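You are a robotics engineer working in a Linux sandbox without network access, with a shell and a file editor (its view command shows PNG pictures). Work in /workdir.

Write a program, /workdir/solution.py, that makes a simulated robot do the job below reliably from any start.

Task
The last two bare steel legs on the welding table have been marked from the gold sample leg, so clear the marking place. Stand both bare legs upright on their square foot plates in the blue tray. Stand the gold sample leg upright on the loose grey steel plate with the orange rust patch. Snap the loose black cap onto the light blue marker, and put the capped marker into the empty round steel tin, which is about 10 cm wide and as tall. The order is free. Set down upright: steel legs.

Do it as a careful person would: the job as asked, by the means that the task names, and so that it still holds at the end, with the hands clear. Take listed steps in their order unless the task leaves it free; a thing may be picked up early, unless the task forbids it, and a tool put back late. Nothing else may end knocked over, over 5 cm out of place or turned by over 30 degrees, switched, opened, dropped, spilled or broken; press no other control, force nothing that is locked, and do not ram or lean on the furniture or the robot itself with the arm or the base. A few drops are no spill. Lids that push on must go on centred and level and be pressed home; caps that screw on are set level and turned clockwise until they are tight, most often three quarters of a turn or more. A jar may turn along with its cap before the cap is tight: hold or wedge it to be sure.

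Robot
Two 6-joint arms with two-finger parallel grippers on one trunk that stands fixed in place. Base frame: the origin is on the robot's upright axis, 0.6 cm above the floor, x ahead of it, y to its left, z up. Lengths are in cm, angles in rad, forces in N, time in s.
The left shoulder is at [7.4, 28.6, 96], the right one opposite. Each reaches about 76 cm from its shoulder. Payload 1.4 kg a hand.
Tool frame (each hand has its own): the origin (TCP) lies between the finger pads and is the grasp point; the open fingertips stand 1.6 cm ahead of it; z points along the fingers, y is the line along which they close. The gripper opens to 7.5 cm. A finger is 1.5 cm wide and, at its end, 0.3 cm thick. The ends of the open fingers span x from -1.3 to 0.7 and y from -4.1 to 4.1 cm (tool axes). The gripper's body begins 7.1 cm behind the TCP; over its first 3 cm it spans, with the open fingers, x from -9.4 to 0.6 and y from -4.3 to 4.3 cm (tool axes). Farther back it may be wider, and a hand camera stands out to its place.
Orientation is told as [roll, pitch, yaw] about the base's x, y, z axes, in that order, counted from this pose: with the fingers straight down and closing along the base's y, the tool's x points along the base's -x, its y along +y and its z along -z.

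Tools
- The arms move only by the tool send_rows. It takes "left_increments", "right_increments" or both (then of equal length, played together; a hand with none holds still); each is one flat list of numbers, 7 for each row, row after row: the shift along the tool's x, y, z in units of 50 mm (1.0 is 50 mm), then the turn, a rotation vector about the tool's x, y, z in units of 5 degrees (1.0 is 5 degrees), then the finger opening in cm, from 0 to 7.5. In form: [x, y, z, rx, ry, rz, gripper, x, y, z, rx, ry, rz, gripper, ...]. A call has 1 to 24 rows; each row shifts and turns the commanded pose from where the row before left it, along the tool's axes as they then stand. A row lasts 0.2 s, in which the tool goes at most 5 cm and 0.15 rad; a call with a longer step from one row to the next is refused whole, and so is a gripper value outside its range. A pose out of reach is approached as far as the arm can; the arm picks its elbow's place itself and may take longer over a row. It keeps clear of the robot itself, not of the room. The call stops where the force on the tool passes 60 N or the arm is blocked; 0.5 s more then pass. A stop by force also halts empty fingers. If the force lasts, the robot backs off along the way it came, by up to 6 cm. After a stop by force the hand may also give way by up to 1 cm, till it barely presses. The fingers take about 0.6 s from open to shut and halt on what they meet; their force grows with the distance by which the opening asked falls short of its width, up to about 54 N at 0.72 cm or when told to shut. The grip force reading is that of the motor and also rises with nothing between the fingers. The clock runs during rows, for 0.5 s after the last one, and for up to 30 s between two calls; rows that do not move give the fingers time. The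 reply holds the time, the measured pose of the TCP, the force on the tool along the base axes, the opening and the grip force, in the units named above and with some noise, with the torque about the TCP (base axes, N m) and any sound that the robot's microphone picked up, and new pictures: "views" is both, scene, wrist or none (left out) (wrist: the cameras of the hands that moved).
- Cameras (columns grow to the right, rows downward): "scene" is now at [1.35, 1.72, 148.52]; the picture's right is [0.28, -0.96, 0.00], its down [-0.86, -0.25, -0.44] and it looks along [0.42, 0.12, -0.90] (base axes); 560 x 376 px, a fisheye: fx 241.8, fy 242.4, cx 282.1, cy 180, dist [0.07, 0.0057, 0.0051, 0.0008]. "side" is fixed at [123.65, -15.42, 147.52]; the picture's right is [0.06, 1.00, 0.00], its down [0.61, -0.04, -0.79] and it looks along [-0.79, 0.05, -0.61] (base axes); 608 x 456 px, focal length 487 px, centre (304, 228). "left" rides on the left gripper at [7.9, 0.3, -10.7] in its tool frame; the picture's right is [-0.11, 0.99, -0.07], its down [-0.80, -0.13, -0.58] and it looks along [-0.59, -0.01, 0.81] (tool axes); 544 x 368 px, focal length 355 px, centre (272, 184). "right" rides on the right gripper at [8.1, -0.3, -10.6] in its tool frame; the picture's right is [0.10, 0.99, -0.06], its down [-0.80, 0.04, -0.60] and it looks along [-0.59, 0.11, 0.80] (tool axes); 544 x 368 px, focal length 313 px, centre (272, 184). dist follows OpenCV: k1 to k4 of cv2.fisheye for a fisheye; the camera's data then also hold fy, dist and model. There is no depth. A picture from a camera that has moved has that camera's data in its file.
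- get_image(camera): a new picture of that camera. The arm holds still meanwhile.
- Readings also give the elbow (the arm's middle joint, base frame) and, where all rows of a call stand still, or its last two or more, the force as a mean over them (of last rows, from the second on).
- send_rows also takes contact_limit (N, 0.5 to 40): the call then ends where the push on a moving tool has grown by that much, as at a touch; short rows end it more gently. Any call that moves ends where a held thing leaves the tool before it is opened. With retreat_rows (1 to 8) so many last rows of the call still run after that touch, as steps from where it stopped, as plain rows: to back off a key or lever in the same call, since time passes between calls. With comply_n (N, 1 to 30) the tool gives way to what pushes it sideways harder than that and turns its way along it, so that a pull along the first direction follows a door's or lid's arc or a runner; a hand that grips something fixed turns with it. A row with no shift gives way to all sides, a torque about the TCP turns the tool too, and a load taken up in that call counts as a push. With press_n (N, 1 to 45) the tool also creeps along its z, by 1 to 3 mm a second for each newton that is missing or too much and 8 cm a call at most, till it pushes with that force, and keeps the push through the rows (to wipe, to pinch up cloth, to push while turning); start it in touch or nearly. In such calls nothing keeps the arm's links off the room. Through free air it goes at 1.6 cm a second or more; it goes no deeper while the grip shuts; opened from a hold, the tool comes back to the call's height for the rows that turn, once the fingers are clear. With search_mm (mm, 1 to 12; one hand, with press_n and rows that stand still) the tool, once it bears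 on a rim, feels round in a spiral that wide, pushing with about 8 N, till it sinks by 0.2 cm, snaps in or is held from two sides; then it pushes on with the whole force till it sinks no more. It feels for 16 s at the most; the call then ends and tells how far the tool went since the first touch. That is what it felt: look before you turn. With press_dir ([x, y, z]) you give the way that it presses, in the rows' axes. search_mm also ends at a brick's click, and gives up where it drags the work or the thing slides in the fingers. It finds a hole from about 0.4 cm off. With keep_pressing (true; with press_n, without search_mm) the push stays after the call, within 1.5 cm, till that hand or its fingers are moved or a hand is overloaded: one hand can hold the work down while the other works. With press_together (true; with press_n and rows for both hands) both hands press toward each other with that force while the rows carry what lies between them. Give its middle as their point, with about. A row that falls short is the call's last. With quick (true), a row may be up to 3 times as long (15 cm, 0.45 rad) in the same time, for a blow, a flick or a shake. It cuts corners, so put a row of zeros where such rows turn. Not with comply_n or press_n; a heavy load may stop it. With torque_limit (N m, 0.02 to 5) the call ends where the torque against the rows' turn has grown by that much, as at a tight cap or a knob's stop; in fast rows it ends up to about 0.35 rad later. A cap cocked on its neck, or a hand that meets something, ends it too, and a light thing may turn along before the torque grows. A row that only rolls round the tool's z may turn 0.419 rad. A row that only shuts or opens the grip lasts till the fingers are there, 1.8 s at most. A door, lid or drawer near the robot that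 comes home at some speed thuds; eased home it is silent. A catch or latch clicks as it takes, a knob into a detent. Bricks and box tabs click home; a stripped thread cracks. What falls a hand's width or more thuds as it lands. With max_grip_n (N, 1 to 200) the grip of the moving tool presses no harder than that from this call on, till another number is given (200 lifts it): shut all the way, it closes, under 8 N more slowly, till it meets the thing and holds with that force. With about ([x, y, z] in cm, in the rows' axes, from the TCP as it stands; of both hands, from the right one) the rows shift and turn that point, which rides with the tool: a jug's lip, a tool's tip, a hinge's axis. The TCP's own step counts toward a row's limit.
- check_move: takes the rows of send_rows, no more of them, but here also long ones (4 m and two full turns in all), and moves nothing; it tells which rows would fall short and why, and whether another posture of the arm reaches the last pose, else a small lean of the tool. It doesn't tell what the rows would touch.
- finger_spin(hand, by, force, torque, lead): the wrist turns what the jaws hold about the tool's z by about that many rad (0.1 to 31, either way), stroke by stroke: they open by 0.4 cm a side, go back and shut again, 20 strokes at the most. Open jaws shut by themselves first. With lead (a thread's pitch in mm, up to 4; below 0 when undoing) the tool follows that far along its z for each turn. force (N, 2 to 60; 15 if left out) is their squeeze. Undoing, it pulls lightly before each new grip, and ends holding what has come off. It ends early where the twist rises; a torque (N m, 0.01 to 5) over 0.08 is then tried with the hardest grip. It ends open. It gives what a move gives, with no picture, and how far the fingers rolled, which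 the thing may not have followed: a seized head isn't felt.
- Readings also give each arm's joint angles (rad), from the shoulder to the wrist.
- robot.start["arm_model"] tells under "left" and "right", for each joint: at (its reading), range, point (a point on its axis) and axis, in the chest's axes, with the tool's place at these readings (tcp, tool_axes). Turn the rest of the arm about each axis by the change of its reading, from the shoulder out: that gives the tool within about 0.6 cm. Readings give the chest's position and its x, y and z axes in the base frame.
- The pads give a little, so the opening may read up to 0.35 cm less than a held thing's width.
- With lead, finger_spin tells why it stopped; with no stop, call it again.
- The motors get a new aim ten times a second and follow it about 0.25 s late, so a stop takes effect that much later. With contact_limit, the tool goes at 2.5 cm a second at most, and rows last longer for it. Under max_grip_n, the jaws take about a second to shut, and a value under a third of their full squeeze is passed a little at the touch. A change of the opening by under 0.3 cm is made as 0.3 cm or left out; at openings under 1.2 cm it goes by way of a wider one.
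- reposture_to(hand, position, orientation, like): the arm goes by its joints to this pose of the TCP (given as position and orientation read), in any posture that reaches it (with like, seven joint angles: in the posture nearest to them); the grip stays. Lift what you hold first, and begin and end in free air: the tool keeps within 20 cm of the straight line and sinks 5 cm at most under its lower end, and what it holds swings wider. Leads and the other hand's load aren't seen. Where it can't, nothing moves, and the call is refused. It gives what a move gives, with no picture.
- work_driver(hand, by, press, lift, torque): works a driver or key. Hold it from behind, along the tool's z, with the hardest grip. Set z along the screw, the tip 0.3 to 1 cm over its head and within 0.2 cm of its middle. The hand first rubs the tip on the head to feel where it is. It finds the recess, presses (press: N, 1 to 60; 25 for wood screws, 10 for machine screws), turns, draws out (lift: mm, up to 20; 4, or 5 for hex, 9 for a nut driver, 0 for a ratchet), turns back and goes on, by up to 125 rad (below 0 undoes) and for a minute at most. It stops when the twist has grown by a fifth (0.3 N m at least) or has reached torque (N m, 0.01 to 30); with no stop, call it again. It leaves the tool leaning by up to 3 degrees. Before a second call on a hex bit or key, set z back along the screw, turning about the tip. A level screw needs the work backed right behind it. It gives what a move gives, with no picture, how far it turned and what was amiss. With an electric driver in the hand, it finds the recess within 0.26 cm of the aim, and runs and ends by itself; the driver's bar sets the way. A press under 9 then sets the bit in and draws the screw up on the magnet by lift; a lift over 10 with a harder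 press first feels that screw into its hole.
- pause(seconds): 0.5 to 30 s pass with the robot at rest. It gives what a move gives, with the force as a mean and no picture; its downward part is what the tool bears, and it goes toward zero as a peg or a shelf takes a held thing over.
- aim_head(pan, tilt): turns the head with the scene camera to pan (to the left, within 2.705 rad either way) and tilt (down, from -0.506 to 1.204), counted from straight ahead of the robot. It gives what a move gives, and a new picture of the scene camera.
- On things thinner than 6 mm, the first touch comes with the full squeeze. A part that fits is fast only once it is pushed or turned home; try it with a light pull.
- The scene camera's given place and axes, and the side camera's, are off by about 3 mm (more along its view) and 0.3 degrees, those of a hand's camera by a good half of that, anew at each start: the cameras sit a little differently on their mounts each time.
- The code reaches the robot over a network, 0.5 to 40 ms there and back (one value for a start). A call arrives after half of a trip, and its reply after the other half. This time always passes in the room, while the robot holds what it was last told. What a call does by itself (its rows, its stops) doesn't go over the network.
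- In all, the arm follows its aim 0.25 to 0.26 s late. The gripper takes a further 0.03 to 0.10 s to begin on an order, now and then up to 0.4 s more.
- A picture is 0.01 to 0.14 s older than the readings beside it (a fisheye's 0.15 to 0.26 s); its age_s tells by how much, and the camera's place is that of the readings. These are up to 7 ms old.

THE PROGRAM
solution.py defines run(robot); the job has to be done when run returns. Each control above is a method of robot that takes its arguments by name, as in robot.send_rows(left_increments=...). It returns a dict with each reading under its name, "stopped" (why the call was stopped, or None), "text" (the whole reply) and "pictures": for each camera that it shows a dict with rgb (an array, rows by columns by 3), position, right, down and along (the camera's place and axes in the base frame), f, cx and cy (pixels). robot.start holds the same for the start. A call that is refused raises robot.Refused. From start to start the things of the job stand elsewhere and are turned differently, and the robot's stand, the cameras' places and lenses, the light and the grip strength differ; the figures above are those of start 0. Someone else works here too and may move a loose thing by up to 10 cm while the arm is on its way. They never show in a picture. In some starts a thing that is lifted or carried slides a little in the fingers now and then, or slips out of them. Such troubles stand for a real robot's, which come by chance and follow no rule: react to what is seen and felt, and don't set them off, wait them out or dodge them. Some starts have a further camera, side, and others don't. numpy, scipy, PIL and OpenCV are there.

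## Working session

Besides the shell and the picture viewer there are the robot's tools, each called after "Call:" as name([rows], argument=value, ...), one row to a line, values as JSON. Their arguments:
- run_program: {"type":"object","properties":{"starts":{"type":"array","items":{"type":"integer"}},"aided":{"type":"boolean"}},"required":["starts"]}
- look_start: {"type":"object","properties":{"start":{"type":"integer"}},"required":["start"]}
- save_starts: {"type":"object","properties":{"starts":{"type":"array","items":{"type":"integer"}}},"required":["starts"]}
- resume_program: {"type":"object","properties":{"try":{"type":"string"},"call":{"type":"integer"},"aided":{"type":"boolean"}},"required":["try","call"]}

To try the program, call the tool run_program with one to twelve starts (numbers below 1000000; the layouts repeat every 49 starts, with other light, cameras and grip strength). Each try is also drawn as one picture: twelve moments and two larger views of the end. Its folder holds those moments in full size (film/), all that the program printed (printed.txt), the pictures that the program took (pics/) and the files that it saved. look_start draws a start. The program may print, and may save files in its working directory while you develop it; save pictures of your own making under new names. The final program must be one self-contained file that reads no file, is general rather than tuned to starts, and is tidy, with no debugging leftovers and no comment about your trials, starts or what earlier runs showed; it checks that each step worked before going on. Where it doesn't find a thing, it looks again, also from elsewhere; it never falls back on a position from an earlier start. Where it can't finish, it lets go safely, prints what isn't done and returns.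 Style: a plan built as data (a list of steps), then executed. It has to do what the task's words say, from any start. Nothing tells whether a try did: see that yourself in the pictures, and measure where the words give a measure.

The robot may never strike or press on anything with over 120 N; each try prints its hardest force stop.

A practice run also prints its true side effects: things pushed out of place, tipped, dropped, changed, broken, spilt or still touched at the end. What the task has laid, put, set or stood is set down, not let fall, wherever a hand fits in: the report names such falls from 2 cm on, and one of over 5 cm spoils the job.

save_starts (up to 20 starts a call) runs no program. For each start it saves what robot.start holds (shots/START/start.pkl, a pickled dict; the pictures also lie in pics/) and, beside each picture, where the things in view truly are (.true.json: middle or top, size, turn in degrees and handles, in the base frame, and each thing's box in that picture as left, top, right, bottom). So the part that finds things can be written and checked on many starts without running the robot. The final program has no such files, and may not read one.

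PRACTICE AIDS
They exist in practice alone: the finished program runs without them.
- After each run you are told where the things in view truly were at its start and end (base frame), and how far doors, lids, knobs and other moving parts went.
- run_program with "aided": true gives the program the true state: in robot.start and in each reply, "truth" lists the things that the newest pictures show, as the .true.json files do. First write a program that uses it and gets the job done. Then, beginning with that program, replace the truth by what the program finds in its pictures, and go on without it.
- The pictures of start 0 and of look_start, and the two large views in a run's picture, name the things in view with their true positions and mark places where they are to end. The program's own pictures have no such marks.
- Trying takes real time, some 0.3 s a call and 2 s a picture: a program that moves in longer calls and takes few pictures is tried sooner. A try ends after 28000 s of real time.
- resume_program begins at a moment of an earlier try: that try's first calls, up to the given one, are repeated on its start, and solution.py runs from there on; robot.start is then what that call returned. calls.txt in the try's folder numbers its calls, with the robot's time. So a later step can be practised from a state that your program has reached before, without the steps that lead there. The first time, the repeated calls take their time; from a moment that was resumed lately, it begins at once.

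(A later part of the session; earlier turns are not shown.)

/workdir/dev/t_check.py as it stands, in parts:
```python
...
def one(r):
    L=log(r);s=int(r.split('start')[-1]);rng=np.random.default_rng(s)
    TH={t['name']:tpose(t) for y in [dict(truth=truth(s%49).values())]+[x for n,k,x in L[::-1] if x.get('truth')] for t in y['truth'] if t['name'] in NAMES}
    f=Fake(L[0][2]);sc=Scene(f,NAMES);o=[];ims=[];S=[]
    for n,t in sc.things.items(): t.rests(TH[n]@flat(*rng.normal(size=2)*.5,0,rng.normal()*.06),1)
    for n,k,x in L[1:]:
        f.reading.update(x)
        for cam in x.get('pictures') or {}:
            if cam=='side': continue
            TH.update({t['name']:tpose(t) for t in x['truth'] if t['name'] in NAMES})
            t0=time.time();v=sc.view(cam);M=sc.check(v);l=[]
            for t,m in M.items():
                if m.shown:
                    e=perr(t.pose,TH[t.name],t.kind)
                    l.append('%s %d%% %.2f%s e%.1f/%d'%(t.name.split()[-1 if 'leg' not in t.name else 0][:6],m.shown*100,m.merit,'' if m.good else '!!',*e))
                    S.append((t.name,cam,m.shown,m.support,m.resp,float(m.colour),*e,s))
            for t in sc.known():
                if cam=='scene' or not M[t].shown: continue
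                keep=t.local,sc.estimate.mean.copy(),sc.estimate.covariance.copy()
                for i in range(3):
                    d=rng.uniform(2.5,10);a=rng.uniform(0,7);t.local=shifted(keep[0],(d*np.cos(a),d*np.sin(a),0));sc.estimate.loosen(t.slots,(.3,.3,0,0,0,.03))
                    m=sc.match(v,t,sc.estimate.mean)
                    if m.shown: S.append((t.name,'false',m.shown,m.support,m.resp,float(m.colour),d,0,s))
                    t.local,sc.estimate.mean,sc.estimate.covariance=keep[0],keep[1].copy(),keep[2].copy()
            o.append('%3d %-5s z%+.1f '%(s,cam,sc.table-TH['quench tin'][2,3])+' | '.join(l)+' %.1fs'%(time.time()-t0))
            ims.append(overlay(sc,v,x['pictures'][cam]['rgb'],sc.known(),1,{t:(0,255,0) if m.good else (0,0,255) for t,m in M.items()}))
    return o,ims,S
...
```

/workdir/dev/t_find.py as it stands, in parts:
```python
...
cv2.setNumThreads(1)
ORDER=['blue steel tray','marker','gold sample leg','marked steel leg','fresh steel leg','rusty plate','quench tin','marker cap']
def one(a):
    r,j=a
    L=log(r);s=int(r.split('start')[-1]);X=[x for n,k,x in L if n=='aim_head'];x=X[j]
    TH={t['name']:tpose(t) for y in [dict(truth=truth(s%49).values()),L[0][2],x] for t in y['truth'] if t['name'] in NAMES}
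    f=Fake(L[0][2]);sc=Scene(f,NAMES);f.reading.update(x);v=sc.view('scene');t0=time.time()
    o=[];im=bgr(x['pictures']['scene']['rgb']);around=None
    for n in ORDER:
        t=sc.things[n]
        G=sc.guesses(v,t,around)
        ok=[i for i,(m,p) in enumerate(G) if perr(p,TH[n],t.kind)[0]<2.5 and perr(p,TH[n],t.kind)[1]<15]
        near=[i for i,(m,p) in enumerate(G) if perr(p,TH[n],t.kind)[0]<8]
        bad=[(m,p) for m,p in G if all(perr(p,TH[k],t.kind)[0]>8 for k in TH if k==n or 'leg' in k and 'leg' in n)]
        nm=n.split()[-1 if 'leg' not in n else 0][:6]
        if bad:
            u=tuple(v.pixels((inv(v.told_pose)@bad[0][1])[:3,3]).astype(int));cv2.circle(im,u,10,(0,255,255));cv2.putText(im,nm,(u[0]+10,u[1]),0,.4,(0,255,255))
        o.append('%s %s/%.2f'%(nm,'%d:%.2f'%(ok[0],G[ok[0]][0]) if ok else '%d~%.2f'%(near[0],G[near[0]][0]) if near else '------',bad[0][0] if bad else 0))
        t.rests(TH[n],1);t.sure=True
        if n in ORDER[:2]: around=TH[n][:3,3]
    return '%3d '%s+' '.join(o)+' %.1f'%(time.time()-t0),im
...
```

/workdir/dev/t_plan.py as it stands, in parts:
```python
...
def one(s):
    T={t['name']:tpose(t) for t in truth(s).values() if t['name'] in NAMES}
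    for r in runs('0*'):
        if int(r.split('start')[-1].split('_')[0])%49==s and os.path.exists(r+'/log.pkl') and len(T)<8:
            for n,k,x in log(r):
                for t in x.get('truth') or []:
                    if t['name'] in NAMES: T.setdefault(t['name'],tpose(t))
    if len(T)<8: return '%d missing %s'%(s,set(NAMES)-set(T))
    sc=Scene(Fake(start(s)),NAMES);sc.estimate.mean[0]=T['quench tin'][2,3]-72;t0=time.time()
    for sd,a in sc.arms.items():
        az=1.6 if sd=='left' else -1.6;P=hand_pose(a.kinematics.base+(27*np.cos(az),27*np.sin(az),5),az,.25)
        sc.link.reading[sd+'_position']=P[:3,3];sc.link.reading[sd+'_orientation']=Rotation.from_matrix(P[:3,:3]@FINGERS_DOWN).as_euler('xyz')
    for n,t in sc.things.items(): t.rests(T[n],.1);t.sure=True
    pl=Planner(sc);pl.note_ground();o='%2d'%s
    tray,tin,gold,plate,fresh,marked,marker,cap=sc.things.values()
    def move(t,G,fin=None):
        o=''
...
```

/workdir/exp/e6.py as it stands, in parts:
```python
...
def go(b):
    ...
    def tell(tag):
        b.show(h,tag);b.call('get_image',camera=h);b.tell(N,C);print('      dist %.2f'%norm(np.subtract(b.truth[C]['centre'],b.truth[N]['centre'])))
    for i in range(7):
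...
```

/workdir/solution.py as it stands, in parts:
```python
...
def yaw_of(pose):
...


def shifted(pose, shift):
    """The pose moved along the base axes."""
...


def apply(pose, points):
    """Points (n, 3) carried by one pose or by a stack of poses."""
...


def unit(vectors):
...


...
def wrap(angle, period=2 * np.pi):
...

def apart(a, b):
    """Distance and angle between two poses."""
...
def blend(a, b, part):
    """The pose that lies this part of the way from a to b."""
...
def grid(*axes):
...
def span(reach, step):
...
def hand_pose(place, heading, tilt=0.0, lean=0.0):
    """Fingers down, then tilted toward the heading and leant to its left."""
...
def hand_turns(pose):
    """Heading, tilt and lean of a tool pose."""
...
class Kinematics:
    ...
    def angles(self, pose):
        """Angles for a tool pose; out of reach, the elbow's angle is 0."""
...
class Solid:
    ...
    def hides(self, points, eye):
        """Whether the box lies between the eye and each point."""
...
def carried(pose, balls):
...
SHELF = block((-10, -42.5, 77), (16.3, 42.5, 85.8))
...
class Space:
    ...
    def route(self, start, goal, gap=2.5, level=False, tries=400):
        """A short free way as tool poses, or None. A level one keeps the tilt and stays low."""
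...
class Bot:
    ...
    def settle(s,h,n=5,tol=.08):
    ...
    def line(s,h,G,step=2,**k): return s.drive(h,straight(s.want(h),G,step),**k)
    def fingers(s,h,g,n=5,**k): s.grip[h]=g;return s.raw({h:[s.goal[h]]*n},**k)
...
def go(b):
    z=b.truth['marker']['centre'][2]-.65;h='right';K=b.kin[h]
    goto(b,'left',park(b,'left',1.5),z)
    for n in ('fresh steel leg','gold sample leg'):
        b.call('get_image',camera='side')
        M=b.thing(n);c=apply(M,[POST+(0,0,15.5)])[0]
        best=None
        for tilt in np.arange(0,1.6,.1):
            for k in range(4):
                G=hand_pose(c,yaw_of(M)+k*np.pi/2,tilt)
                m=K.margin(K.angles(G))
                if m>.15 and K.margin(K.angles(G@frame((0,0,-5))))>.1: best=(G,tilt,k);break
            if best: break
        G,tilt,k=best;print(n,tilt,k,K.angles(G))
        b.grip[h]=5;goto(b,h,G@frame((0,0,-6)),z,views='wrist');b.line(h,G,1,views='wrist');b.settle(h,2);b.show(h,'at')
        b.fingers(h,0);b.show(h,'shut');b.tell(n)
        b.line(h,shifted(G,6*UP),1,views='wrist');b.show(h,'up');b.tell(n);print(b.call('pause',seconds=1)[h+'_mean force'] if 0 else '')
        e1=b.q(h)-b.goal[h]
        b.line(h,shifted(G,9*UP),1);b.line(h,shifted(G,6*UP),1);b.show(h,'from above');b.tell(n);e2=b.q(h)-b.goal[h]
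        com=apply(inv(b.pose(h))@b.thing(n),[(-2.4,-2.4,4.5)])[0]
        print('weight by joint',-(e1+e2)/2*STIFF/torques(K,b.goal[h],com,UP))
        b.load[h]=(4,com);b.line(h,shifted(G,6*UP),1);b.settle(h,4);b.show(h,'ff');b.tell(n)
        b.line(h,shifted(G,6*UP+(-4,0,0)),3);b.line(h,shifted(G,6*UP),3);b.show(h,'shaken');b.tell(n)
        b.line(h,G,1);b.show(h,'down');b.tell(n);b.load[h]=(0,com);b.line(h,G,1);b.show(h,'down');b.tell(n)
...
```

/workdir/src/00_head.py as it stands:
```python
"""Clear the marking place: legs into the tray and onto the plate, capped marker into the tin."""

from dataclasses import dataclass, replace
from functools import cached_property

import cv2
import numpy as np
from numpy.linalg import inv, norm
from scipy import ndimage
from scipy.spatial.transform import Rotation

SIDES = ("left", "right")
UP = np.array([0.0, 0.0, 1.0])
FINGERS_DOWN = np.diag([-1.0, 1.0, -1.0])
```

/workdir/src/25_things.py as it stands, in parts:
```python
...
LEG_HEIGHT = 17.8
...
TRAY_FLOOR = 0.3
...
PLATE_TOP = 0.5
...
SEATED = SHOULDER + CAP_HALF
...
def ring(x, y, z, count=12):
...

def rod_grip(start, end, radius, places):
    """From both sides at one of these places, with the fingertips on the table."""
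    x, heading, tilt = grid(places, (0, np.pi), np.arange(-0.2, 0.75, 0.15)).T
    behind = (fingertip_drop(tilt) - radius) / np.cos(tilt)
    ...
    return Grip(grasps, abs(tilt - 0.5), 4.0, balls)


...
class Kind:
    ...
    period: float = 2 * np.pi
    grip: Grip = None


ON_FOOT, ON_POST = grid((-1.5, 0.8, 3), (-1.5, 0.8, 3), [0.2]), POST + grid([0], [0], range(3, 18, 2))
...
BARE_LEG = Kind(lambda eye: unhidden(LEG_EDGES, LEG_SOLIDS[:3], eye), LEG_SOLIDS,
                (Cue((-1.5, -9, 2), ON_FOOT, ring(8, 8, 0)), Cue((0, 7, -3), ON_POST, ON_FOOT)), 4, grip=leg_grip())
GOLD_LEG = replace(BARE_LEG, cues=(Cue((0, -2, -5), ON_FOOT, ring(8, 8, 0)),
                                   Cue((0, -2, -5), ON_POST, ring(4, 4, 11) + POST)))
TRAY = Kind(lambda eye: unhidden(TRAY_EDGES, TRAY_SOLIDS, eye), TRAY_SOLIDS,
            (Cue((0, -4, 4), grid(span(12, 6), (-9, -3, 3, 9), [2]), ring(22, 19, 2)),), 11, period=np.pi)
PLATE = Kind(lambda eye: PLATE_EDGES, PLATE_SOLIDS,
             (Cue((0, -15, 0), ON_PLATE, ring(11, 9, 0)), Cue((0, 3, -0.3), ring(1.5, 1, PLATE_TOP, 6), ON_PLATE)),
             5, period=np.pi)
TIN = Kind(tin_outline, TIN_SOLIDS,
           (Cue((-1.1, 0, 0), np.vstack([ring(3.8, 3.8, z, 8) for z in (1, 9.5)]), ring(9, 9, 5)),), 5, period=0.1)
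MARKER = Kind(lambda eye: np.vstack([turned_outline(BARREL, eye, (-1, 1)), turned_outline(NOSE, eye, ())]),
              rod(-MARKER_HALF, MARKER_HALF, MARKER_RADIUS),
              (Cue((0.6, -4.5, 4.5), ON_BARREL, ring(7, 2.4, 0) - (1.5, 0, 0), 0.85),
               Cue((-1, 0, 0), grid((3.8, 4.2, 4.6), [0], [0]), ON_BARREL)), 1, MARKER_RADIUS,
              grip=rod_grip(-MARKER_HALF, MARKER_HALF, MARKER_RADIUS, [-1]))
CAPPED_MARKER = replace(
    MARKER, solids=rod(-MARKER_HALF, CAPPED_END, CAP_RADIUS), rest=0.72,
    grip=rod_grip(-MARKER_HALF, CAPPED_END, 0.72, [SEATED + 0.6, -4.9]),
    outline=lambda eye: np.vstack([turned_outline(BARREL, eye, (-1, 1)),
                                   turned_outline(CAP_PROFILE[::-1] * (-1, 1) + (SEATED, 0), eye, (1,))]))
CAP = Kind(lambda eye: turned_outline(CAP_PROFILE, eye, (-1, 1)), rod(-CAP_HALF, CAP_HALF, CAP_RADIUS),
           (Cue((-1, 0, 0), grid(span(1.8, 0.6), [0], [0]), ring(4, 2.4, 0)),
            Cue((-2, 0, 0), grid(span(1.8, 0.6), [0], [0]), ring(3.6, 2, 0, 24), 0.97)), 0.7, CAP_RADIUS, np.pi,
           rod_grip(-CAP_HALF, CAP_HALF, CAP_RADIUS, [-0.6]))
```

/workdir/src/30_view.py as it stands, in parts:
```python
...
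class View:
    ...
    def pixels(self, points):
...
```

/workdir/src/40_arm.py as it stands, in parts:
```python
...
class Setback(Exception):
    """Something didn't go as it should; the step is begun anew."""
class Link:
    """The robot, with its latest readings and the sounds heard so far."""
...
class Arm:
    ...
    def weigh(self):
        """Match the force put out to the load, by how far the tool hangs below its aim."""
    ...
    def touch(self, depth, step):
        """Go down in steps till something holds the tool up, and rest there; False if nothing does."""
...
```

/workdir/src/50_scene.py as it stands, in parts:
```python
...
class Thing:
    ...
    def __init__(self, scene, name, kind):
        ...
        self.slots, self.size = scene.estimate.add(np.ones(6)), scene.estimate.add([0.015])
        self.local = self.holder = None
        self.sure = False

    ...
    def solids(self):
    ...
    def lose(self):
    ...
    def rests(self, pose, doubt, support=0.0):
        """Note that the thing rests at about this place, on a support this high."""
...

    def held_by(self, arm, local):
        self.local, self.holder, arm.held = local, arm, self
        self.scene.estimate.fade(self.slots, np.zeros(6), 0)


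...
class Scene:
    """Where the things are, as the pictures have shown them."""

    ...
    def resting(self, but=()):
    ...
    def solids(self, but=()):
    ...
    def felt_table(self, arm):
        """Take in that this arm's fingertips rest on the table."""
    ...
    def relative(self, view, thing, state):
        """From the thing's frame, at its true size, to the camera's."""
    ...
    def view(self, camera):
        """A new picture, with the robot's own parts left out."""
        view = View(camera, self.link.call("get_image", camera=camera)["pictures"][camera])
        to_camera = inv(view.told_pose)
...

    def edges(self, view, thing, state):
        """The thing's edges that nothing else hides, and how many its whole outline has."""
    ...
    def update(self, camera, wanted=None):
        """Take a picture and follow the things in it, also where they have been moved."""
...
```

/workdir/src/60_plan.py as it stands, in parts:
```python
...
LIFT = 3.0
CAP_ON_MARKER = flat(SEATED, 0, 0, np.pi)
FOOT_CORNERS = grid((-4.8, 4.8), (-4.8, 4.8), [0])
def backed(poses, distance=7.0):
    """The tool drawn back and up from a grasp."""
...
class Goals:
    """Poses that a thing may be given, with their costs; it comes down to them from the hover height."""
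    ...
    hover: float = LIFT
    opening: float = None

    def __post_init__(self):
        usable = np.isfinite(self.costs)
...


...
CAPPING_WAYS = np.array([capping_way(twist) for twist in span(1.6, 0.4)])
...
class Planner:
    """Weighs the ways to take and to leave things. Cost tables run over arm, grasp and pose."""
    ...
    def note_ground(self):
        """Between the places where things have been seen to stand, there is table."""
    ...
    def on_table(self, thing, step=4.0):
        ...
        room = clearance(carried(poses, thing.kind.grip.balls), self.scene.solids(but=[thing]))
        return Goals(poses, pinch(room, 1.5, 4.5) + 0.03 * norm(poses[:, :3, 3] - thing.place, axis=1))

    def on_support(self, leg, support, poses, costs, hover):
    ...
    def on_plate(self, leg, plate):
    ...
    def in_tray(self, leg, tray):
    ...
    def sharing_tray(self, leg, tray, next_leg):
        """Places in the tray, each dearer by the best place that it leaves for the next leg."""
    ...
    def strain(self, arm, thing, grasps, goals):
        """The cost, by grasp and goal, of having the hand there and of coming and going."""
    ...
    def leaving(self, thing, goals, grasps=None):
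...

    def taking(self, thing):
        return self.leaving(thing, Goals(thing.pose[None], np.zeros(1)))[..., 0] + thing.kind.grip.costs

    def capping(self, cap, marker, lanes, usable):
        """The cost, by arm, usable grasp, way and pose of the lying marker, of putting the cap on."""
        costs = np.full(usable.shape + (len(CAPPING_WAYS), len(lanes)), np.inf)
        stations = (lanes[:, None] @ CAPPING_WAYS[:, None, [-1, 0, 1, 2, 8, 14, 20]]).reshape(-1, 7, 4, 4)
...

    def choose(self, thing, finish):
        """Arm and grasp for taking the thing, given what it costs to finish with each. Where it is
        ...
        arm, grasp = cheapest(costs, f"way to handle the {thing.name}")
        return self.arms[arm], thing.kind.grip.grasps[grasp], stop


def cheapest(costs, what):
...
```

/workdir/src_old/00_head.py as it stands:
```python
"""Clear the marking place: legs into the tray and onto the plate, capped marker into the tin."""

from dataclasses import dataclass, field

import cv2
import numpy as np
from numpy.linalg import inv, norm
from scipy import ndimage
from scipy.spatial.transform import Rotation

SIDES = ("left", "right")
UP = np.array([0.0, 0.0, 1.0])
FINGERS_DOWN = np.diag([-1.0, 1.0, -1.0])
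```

```bash
cd /workdir && python3 - <<'E'
s=open('src/60_plan.py').read()
s=s.replace('''    def taking(self, thing):
''','''    def taking(self, thing):
        if thing.holder:
            costs = np.full((len(self.arms), len(thing.kind.grip.grasps)), np.inf)
            costs[self.arms.index(thing.holder), thing.grasp] = 0
            return costs
''')
s=s.replace('''        return self.arms[arm], thing.kind.grip.grasps[grasp], stop
''','''        return self.arms[arm], grasp, stop
''')
s=s.replace('''    def choose(''','''    def after_capping(self, cap, tin):
        """The cost, by arm and grasp on the cap, of going on into the tin, if need be with a new grasp."""
        return np.minimum(self.leaving(cap, self.in_tin(tin), CAP_ON_MARKER @ cap.kind.grip.grasps).min(-1), 5)

    def lanes(self, marker, cap, tin):
        """Where the marker may lie for capping; where it lies now comes first."""
        spots = self.on_table(marker, 3.0)
        poses = np.vstack([[marker.pose], spots.poses])
        rest = np.minimum(self.taking(cap), cap.kind.grip.costs + 7) + self.after_capping(cap, tin)
        costs = (self.capping(cap, marker, poses, rest < 10).min(2) + rest[..., None]).min((0, 1))
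        return costs[0], Goals(spots.poses, spots.costs + costs[1:])

    def choose(''')
open('src/60_plan.py','w').write(s)
s=open('src/50_scene.py').read()
s=s.replace('''    def held_by(self, arm, local):
        self.local, self.holder, arm.held = local, arm, self
''','''    def held_by(self, arm, grasp):
        self.local, self.holder, self.grasp, arm.held = inv(self.kind.grip.grasps[grasp]), arm, grasp, self
''').replace('''        self.local = self.holder = None
        self.sure''','''        self.local = self.holder = self.grasp = None
        self.sure''')
open('src/50_scene.py','w').write(s)
s=open('src/25_things.py').read()
s=s.replace('''def rod_grip(start, end, radius, places):''','''def rod_grip(start, end, radius, places, headings=(0, np.pi)):''').replace('grid(places, (0, np.pi), np.arange','grid(places, headings, np.arange').replace('[SEATED + 0.6, -4.9])','(SEATED + 0.6, -4.9), (np.pi, 0))')
open('src/25_things.py','w').write(s)
E
cat > src/70_look.py <<'E'


# ---------------------------------------------------------------- going and looking

PARK = {"left": 2.2, "right": -2.2}
SIGHT = unit(np.array([0, -0.24, 1]))
OVER_ALL = LEG_HEIGHT + 1


class Worker:
    """Moves the hands about, looks for things, and takes them up and sets them down."""

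    def __init__(self, robot, kinds):
        self.link = Link(robot)
        self.scene = Scene(self.link, kinds)
        self.planner = Planner(self.scene)
        self.arms = self.planner.arms

    def travel(self, arm, goal):
        thing = arm.held
        floor = self.scene.table + (0 if len(self.planner.ground) else OVER_ALL)
        space = self.scene.space(arm, max(arm.gap, arm.opening), floor, but=[thing])
        heavy = bool(thing and thing.kind.grip.weight)
        if thing:
            space.load = carried(thing.local, thing.kind.grip.balls)
        for gap in (1.8, 1.0) if thing else (5.0, 2.5, 1.0):
            poses = space.route(arm.aim, goal, gap, level=heavy)
            if poses is not None:
                return arm.follow(poses)
        raise Setback(f"there is no free way for the {arm.side} arm")

    def park(self, but=None):
        for arm in self.arms:
            azimuth = PARK[arm.side]
            pose = hand_pose(arm.kinematics.base + (26 * np.cos(azimuth), 26 * np.sin(azimuth), 5), azimuth, 0.25)
            if arm is not but and apart(arm.aim, pose)[0] > 5:
                self.travel(arm, pose)

    def go(self, arm, goal):
        self.park(but=arm)
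        self.travel(arm, goal)

    def viewpoints(self, arm, target, shunned):
        """Tool poses, high over all things, from which the hand's camera faces the target; with their costs."""
        heading, tilt, height = grid(np.arange(0, 6.2, 0.15), np.arange(-0.3, 0.9, 0.1), (4.5, 8)).T
        poses = hand_pose(np.outer(self.scene.table + OVER_ALL + height, UP), heading, tilt)
        cameras = poses @ arm.camera
        rays = cameras[:, :3, :3] @ SIGHT
        distances = (target[2] - cameras[:, 2, 3]) / rays[:, 2]
        eyes = target - distances[:, None] * rays
        poses = shifted(poses, eyes - cameras[:, :3, 3])
        costs = self.scene.space(arm, OPEN, self.scene.table + OVER_ALL - 2).strain(poses[:, None])
        costs += 0.12 * distances + 0.25 * norm(arm.kinematics.angles(poses) - arm.goal, axis=1)
        blinds = self.scene.solids(but=[thing for thing in self.scene.resting() if norm(thing.place - target) < 4])
        for point in target + ring(3, 3, 0, 6):
            costs += 0.7 * np.any([solid.hides(eyes, point) for solid in blinds], 0)
        for eye in shunned:
            costs += 4 * np.exp(-(norm(eyes - eye, axis=1) / 14) ** 2)
        return poses, costs

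    def look_at(self, target, shunned=(), arms=None):
        """Bring a hand's camera to bear on the target, away from the shunned viewpoints; tells which arm."""
        arms = arms or self.arms
        poses, costs = map(np.array, zip(*(self.viewpoints(arm, target, shunned) for arm in arms)))
        choice = cheapest(costs, "place to look from")
        arm = arms[choice[0]]
        arm.opening = OPEN
        self.go(arm, poses[choice])
        return arm

    def confirm(self, thing, arms=None):
        """Whether a hand's camera shows the whole thing at or near its supposed place."""
        shunned = []
        for attempt in range(4):
            arm = self.look_at(thing.place, shunned, arms)
            before = thing.place
            match = self.scene.update(arm.side, thing)[thing]
            stayed = norm(thing.place - before) < 2.5
            thing.sure = bool(match.merit > 0.44 and match.shown > 0.65 and stayed)
            if thing.sure or attempt and match.merit < 0.38:
                break
            shunned.append((arm.pose @ arm.camera)[:3, 3])
        return thing.sure

    def middle(self):
        places = [thing.place for thing in self.scene.resting()]
        return np.mean(places or [(50, 0, self.scene.table)], 0)

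    def spot(self, view, thing):
        """Poses, best first, where the head's picture seems to show the thing."""
        guesses = self.scene.guesses(view, thing, self.middle(), 70, self.scene.resting(but=[thing]))
        return [pose for score, pose in guesses[:3] if score > 0.2]

    def locate(self, thing):
        """Get a close look at the thing: where it was, where the head sees it, or wherever a hand does."""
        self.free_hands()
        if thing.known and self.confirm(thing):
            return
        start = thing.place if thing.known else 0.5 * self.middle()
        thing.lose()
        self.park()
        for pose in self.spot(self.scene.view("scene"), thing):
            thing.rests(pose, 1.0)
            if self.confirm(thing):
                return
            thing.lose()
        places = self.middle() + grid(span(45, 15), span(45, 15), [0])
        for place in sorted(places[SHELF.distance(places + 8 * UP) > 1], key=lambda place: norm((place - start)[:2]))[:14]:
            with suppress(Setback):
                view = self.scene.view(self.look_at(place).side)
                self.scene.check(view)
                if self.scene.seek(view, thing, place, 22).good and self.confirm(thing):
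                    return
            thing.lose()
        raise Setback(f"the {thing.name} is nowhere to be seen")

    def survey(self):
        """Find all the things with the head, and make sure of each with a hand's camera."""
        self.park()
        self.link.call("aim_head", pan=0.0, tilt=0.95)
        view, things = self.scene.view("scene"), list(self.scene.things.values())
        for thing in things:
            for pose in [] if thing.known else self.spot(view, thing)[:1]:
                thing.rests(pose, 1.0)
        self.scene.check(view)
        for arm in self.arms:
            with suppress(Setback):
                self.scene.check(self.scene.view(self.look_at(self.middle(), arms=[arm]).side))
        for thing in sorted(things, key=lambda thing: not thing.known):
            if not thing.sure:
                self.locate(thing)
        self.planner.note_ground()

    def recheck(self, arm, thing, cameras, must_see=True):
        """Refine the thing's place from where the arm stands; a setback if it is no longer there."""
        before = thing.pose
        for camera in cameras:
            match = self.scene.update(camera)[thing]
            distance, angle = apart(before, thing.pose)
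            if distance > 2.5 or angle > 0.3 and thing.kind.period > 1:
                raise Setback(f"the {thing.name} has moved")
            if match.good:
                return
            must_see = must_see or match.shown > 0.6 and match.merit < 0.33
        if must_see:
            thing.sure = False
            raise Setback(f"the {thing.name} isn't seen in its place")

    def take(self, arm, thing, grasp):
        grip = thing.kind.grip
        arm.opening = grip.opening
        self.go(arm, backed(thing.pose @ grip.grasps[grasp]))
        self.recheck(arm, thing, (arm.side, "scene"))
        goal = thing.pose @ grip.grasps[grasp]
        arm.move(backed(goal, 5))
        arm.move(goal if grip.weight else shifted(goal, 0.8 * UP), 1)
        arm.settle()
        if not grip.weight and arm.touch(2.5, 0.4):
            self.scene.felt_table(arm)
        arm.fingers(0)
        if not 0.8 < arm.gap < 2.5:
            self.let_go(arm, grip.opening)
            raise Setback(f"the fingers missed the {thing.name}")
        thing.held_by(arm, grasp)
        arm.lift_point = apply(thing.local, [grip.balance])[0]
        arm.follow([arm.aim] * 3, grip.weight)
        arm.move(shifted(arm.aim, LIFT * UP), 0.7)
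        if grip.weight:
            arm.weigh()

    def let_go(self, arm, opening):
        arm.follow([arm.aim] * 3, 0.0)
        arm.fingers(opening)
        arm.move(backed(arm.aim), 1)

    def put(self, arm, goals, support=None):
        """Set the held thing down at the best of the goals, which go with the support if that has shifted."""
        thing = arm.held
        grasp = inv(thing.local)
        pose = goals.poses[cheapest(self.planner.strain(arm, thing, grasp[None], goals)[0], f"place for the {thing.name}")]
        self.go(arm, shifted(pose @ grasp, goals.hover * UP))
        if support:
            before = support.pose
            self.recheck(arm, support, (arm.side, "scene"), must_see=False)
            pose = support.pose @ inv(before) @ pose
        hover = shifted(pose @ grasp, goals.hover * UP)
        arm.move(hover)
        arm.settle(0.2)
        landed = arm.touch(goals.hover + 1.5, goals.step)
        if not landed or thing.place[2] > pose[2, 3] + 2:
            arm.move(hover)
            if support:
                support.sure = False
            raise Setback(f"the {thing.name} didn't come down where it should")
        pose = thing.pose
        thing.rests(pose, 0.7, support.kind.floor if support else 0)
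        self.let_go(arm, goals.opening or thing.kind.grip.opening)

    def free_hands(self):
        for arm in self.arms:
            if arm.held:
                self.put(arm, self.planner.on_table(arm.held))

    def fetch(self, thing, finish):
        """Get the thing into a hand, with a grasp that suits what is to come; tells the arm."""
        for _ in range(4):
            if not thing.holder:
                self.locate(thing)
            arm, grasp, stop = self.planner.choose(thing, finish())
            if not thing.holder:
                self.take(arm, thing, grasp)
            if not stop:
                return arm
            self.put(arm, stop)
        raise Setback(f"no fitting grasp was got on the {thing.name}")

    def bring(self, thing, goals, support=None):
        """Put the thing at one of the goals; these are worked out anew as the scene changes."""
        if support and not (support.sure and thing.holder):
            self.locate(support)
        arm = self.fetch(thing, lambda: self.planner.leaving(thing, goals()).min(-1, initial=np.inf))
        self.put(arm, goals(), support)

    def recover(self):
        """After a setback: note what has left the fingers, and draw the hands back."""
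        for arm in self.arms:
            if arm.held and arm.gap < 0.6:
                arm.held.rests(arm.held.pose, 1.5)
                arm.move(backed(arm.aim, 3), lift=0.0)
E
cat > src/80_job.py <<'E'


# ---------------------------------------------------------------- the job

THINGS = {"blue tray": TRAY, "marker": MARKER, "gold leg": GOLD_LEG, "first bare leg": BARE_LEG,
          "second bare leg": BARE_LEG, "rusty plate": PLATE, "tin": TIN, "cap": CAP}
PRESS_FORCES = range(3, 49, 3)


class Job(Worker):
    def __init__(self, robot):
        super().__init__(robot, THINGS)
        self.tray, self.marker, self.gold, *self.bare, self.plate, self.tin, self.cap = self.scene.things.values()
        self.stowed = False

    def surveyed(self):
        return len(self.planner.ground) > 0

    def stands_on(self, leg, support):
        """Whether the leg was last seen upright and within the support's edges."""
        if not (leg.sure and support.known) or leg.holder:
            return False
        corners = apply(inv(support.pose) @ leg.pose, FOOT_CORNERS)
        return bool((abs(corners[:, :2]) < ((15.3, 12.3) if support is self.tray else (9.7, 7.7))).all())

    def stand(self, leg, support):
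        def goals():
            if support is self.plate:
                return self.planner.on_plate(leg, support)
            other, = (other for other in self.bare if other is not leg)
            if not other.known or self.stands_on(other, support):
                return self.planner.in_tray(leg, support)
            return self.planner.sharing_tray(leg, support, other)

        self.bring(leg, goals, support)
        self.locate(leg)

    def capped(self):
        return self.marker.kind is CAPPED_MARKER

    def cap_marker(self):
        """Slide the cap onto the nose of the lying marker, stand the marker up by it, and press."""
        marker, cap, planner = self.marker, self.cap, self.planner
        self.locate(cap)
        self.locate(marker)
        as_it_lies, lanes = planner.lanes(marker, cap, self.tin)
        if as_it_lies > lanes.costs.min(initial=99) + 2.5:
            self.bring(marker, lambda: lanes)
            self.locate(marker)

        def capping():
            return planner.capping(cap, marker, marker.pose[None], np.ones((2, len(cap.kind.grip.grasps)), bool))[..., 0]

        arm = self.fetch(cap, lambda: capping().min(-1) + planner.after_capping(cap, self.tin))
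        way = CAPPING_WAYS[cheapest(capping()[self.arms.index(arm), cap.grasp], "way to put the cap on")] @ inv(cap.local)
        self.go(arm, marker.pose @ way[0])
        self.recheck(arm, marker, (arm.side, "scene"))
        arm.move(shifted(marker.pose @ way[1], 0.8 * UP), 0.7)
        arm.settle()
        if not arm.touch(2.0, 0.4):
            raise Setback("the table wasn't felt")
        way = marker.pose @ way
        way = shifted(way, (arm.pose[2, 3] + 0.08 - way[1, 2, 3]) * UP)
        arm.move(way[1])
        arm.settle(0.07)
        arm.move(way[2], 0.25)
        arm.follow(way[3:])
        self.press(arm, way)

    def press(self, arm, way):
        """Press the cap down on the standing marker till it snaps."""
        arm.lift_point = self.cap.local[:3, 3]
        upright, self.link.sounds = arm.aim, ""
        for force in PRESS_FORCES:
            astray = arm.pose[:3, 3] - upright[:3, 3]
            if "snap" in self.link.sounds or norm(astray[:2]) > 2.5 or astray[2] < -1.5 - 0.05 * force:
                break
            arm.follow([shifted(upright, min(astray[2], 0) * UP)] * 2, -force)
        arm.follow(np.array([blend(arm.aim, upright, part) for part in np.linspace(0, 1, 10)]), 0.0)
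        if "snap" not in self.link.sounds:
            arm.follow(way[:2:-1])
            arm.move(way[1], 0.7)
            arm.move(way[0])
            raise Setback("the cap didn't snap on")
        grasp = self.cap.grasp
        self.cap.lose()
        self.marker.kind = CAPPED_MARKER
        self.marker.held_by(arm, grasp)
        arm.move(shifted(arm.aim, 2 * UP), 0.7)

    def in_tin(self):
        return self.stowed

    def stow_marker(self):
        self.bring(self.marker, lambda: self.planner.in_tin(self.tin), self.tin)
        self.marker.lose()
        self.locate(self.tin)
        self.stowed = True


@dataclass
class Step:
    name: str
    do: object
    done: object
    arguments: tuple = ()


def plan(job):
    first, second = job.bare
    return [Step("find the things", job.survey, job.surveyed),
            Step("stand the first bare leg in the tray", job.stand, job.stands_on, (first, job.tray)),
            Step("stand the second bare leg in the tray", job.stand, job.stands_on, (second, job.tray)),
            Step("snap the cap onto the marker", job.cap_marker, job.capped),
            Step("put the capped marker into the tin", job.stow_marker, job.in_tin),
            Step("stand the gold leg on the rusty plate", job.stand, job.stands_on, (job.gold, job.plate))]


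def run(robot):
    job = Job(robot)
    steps = plan(job)
    for step in steps:
        for _ in range(4):
            if step.done(*step.arguments):
                break
            try:
                job.recover()
                step.do(*step.arguments)
            except Setback as setback:
                print(f"{step.name}: {setback}")
        if not step.done(*step.arguments):
            break
    undone = [step.name for step in steps if not step.done(*step.arguments)]
    print("Not done: " + "; ".join(undone) if undone else "All steps are done.")
E
python3 - <<'E'
s=open('/workdir/src/00_head.py').read()
s=s.replace('from dataclasses','from contextlib import suppress\nfrom dataclasses')
open('/workdir/src/00_head.py','w').write(s)
s=open('/workdir/src/25_things.py').read()
s=s.replace('    grip: Grip = None\n','    grip: Grip = None\n    floor: float = 0.0\n').replace('11, period=np.pi)','11, period=np.pi, floor=TRAY_FLOOR)').replace('5, period=np.pi)','5, period=np.pi, floor=PLATE_TOP)')
open('/workdir/src/25_things.py','w').write(s)
s=open('/workdir/src/60_plan.py').read()
s=s.replace('    opening: float = None\n','    opening: float = None\n    step: float = 0.65\n').replace('''thing.place, axis=1))
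''','''thing.place, axis=1),
                     step=0.65 if thing.kind.grip.weight else 0.4)
''')
open('/workdir/src/60_plan.py','w').write(s)
E
cat > dev/tail.py <<'E'


# ================================================================ development only
import builtins,pickle,time,traceback
np.set_printoptions(precision=2,suppress=True,linewidth=200)
_f=open('out.txt','w');_T={};_L=[];_S={'n':0,'t':0,'v':0}
def dbg(*a): builtins.print('[%d %.0f]'%(_S['n'],_S['t']),*a,file=_f,flush=True)
def print(*a): builtins.print('[%d]'%_S['n'],*a);dbg('PRINT',*a)
_call=Link.call
def call(s,name,**k):
    r=_call(s,name,**k);_S['n']+=1;_S['t']=s.reading['time']
    for t in r.get('truth') or []:
        if 'centre' in t: _T[t['name']]=dict(t,n=_S['n'])
    _L.append((name,k,r))
    if r.get('heard'): dbg('HEARD',r['heard'])
    if r.get('stopped'): dbg('STOP',r['text'])
    return r
Link.call=call
def terr(t):
    N={'blue tray':['blue steel tray'],'gold leg':['gold sample leg'],'tin':['quench tin'],'cap':['marker cap']}.get(t.name,['fresh steel leg','marked steel leg'] if 'bare' in t.name else [t.name])
    C=[_T[n] for n in N if n in _T]
    if not C or not t.known: return ''
    c=min(C,key=lambda c:norm(t.place[:2]-c['centre'][:2]));y=np.radians(c['yaw'])+('marker' in c['name'])*np.pi/2
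    return ' e%.1f/%d'%(norm(t.place[:2]-c['centre'][:2]),np.degrees(wrap(yaw_of(t.pose)-y,t.kind.period if t.name!='cap' else 2*np.pi)))+('t%d'%c['tilt'] if c['tilt'] not in(0,90) else '')
def sn(t): return t.name.split()[0 if 'leg' in t.name else -1]
_view=Scene.view
def view(s,camera):
    v=_view(s,camera);v.rgb=s.link.reading['pictures'][camera]['rgb'];v.n=_S['n'];_S['view']=v;return v
Scene.view=view
def draw(s,v,M,tag):
    dbg(tag,v.camera,'z%.1f'%s.table,' | '.join('%s %d%% %.2f%s%s'%(sn(t),100*m.shown,m.merit,'' if m.good else '!!',terr(t)) for t,m in M.items() if m.shown))
    im=np.ascontiguousarray(np.asarray(v.rgb,np.uint8)[...,::-1]);im[v.free<.5]=im[v.free<.5]*.8+np.float32([25,0,25])
    for t in s.things.values():
        if not t.known: continue
        col=(255,255,0) if t not in M else (0,255,0) if M[t].good else (0,0,255)
        for q in v.pixels(apply(s.relative(v,t,s.estimate.mean),s.edges(v,t,s.estimate.mean)[0])):
            q=q*.5+q.mean(0)*.5
            if abs(q).max()<2000: cv2.line(im,*[tuple(x) for x in np.round(q*16).astype(int)],col,1,cv2.LINE_AA,4)
    cv2.imwrite('v%03d_%s.jpg'%(v.n,v.camera),im)
_check=Scene.check
def check(s,v):
    M=_check(s,v);draw(s,v,M,'check');v.M=M;return M
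Scene.check=check
_seek=Scene.seek
def seek(s,v,t,around,radius,match=None):
    p=t.pose if t.known else None;m=_seek(s,v,t,around,radius,match)
    if m is not match and m.good: dbg('  seek moved',t.name,'by',np.array(apart(p,t.pose)) if p is not None else '','to',t.place);draw(s,v,{**getattr(v,'M',{}),t:m},'  seek')
    return m
Scene.seek=seek
def short(x): return x.name if isinstance(x,Thing) else x.side if isinstance(x,Arm) else str(x) if isinstance(x,(int,float,np.integer,bool)) else ''
def traced(cls,name,after=False):
    f=getattr(cls,name)
    def g(s,*a,**k):
        if not after: dbg('>',name,*map(short,a))
        r=f(s,*a,**k)
        if after: dbg('   ',s.side,name,*map(short,a),'->',r,'at',s.pose[:3,3],'htl',np.array(hand_turns(s.pose)),'err',(s.pose-s.aim)[:3,3],'lift %.1f gap %.2f'%(s.lift,s.gap))
        return r
    setattr(cls,name,g)
for n in ('take','put','locate'): traced(Worker,n)
for n in ('stand','cap_marker','press','stow_marker'): traced(Job,n)
for n in ('touch','fingers','weigh','settle'): traced(Arm,n,True)
_follow=Arm.follow
def follow(s,poses,lift=None):
    _follow(s,poses,lift)
    if lift is not None and lift<0: dbg('    press',lift,s.pose[:3,3],(s.pose-s.aim)[:3,3],(1000*(s.angles-s.goal)).round(),s.link.reading[s.side+'_force'],s.gap)
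Arm.follow=follow
def tell(job,tag):
    if _T and 'side' in job.link.robot.start['pictures']:
        job.link.call('get_image',camera='side');a,b=_T['marker'],_T['marker cap']
        dbg('    TRUE',tag,a['centre'],a['tilt'],b['centre'],b['tilt'],'dist %.2f'%norm(np.subtract(a['centre'],b['centre'])))
_press=Job.press
def press(s,arm,*a):
    tell(s,'before');draw(s.scene,s.scene.view(arm.side),{},'pic');_press(s,arm,*a);tell(s,'after')
Job.press=press
_run=run
def run(robot):
    t0=time.process_time();_L.append(('start',{},robot.start))
    try: _run(robot)
    except Exception: dbg(traceback.format_exc());raise
    finally: pickle.dump(_L,open('log.pkl','wb'));dbg('cpu %.0f'%(time.process_time()-t0))
E
cat > build.sh <<'E'
#!/bin/sh
cd /workdir; cat src/*.py > solution.py; [ "$1" = final ] || cat dev/tail.py $@ >> solution.py; python3 -m py_compile solution.py
E
chmod +x build.sh; ./build.sh
```

```text
(no output)
```

Call:
run_program(starts=[3], aided=true)

```text
start 3: the program ran to its end; ended at 1123 s after 549 calls; force stops 0; side effects: marker/cap is still touched; picture: runs/012_start3/film.png
truly, at the start (base frame, cm): fresh steel leg middle [62.1, -25.8, 81.8], turned 20.0 degrees; blue steel tray top [73.6, -1.8, 73.2], turned 118.0 degrees; marked steel leg middle [54.4, 34.8, 81.8], turned 76.0 degrees; gold sample leg middle [74.1, -32.1, 81.8], turned -108.0 degrees; rusty plate middle [36.1, -17.0, 73.2], turned -42.0 degrees; marker middle [43.4, 0.0, 73.6], turned -75.0 degrees; quench tin middle [27.0, 15.8, 77.9], turned -28.0 degrees; marker cap middle [35.7, 5.5, 73.6], turned -91.0 degrees; tape scrap middle [47.1, -58.8, 73.1], its own corners [[45.4, -57.5, 72.9], [46.5, -60.9, 73.4], [48.8, -60.1, 73.4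], [47.7, -56.7, 72.9]], 100% lying open
truly, at the end (base frame, cm): fresh steel leg middle [73.9, -8.6, 82.2], turned 28.0 degrees; blue steel tray top [73.6, -1.8, 73.2], turned 118.0 degrees; marked steel leg middle [68.3, 1.7, 82.2], turned 28.0 degrees; gold sample leg middle [74.1, -32.1, 81.8], turned -108.0 degrees; rusty plate middle [36.1, -17.0, 73.2], turned -42.0 degrees; marker middle [44.7, -1.5, 73.6], turned 12.0 degrees; quench tin middle [27.0, 15.8, 77.9], turned -28.0 degrees; marker cap middle [49.4, -11.7, 77.2], turned -164.0 degrees; blue steel tray middle [73.6, -1.8, 74.9], turned 118.0 degrees
truly, parts that move: torch trigger slides from 0 (shut) to 5 (open) mm: -0 at the start, -0 to -0 on the way, -0 at the end; drill switch turns from 0 (shut) to 90 (open) degrees: 0 at the start, 0 to 0 on the way, 0 at the end
[131] stand the second bare leg in the tray: the second bare leg didn't come down where it should
[191] stand the second bare leg in the tray: the second bare leg didn't come down where it should
[342] snap the cap onto the marker: the cap didn't snap on
[413] snap the cap onto the marker: the cap didn't snap on
[481] snap the cap onto the marker: the cap didn't snap on
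[549] snap the cap onto the marker: the cap didn't snap on
[549] Not done: snap the cap onto the marker; put the capped marker into the tin; stand the gold leg on the rusty plate
```

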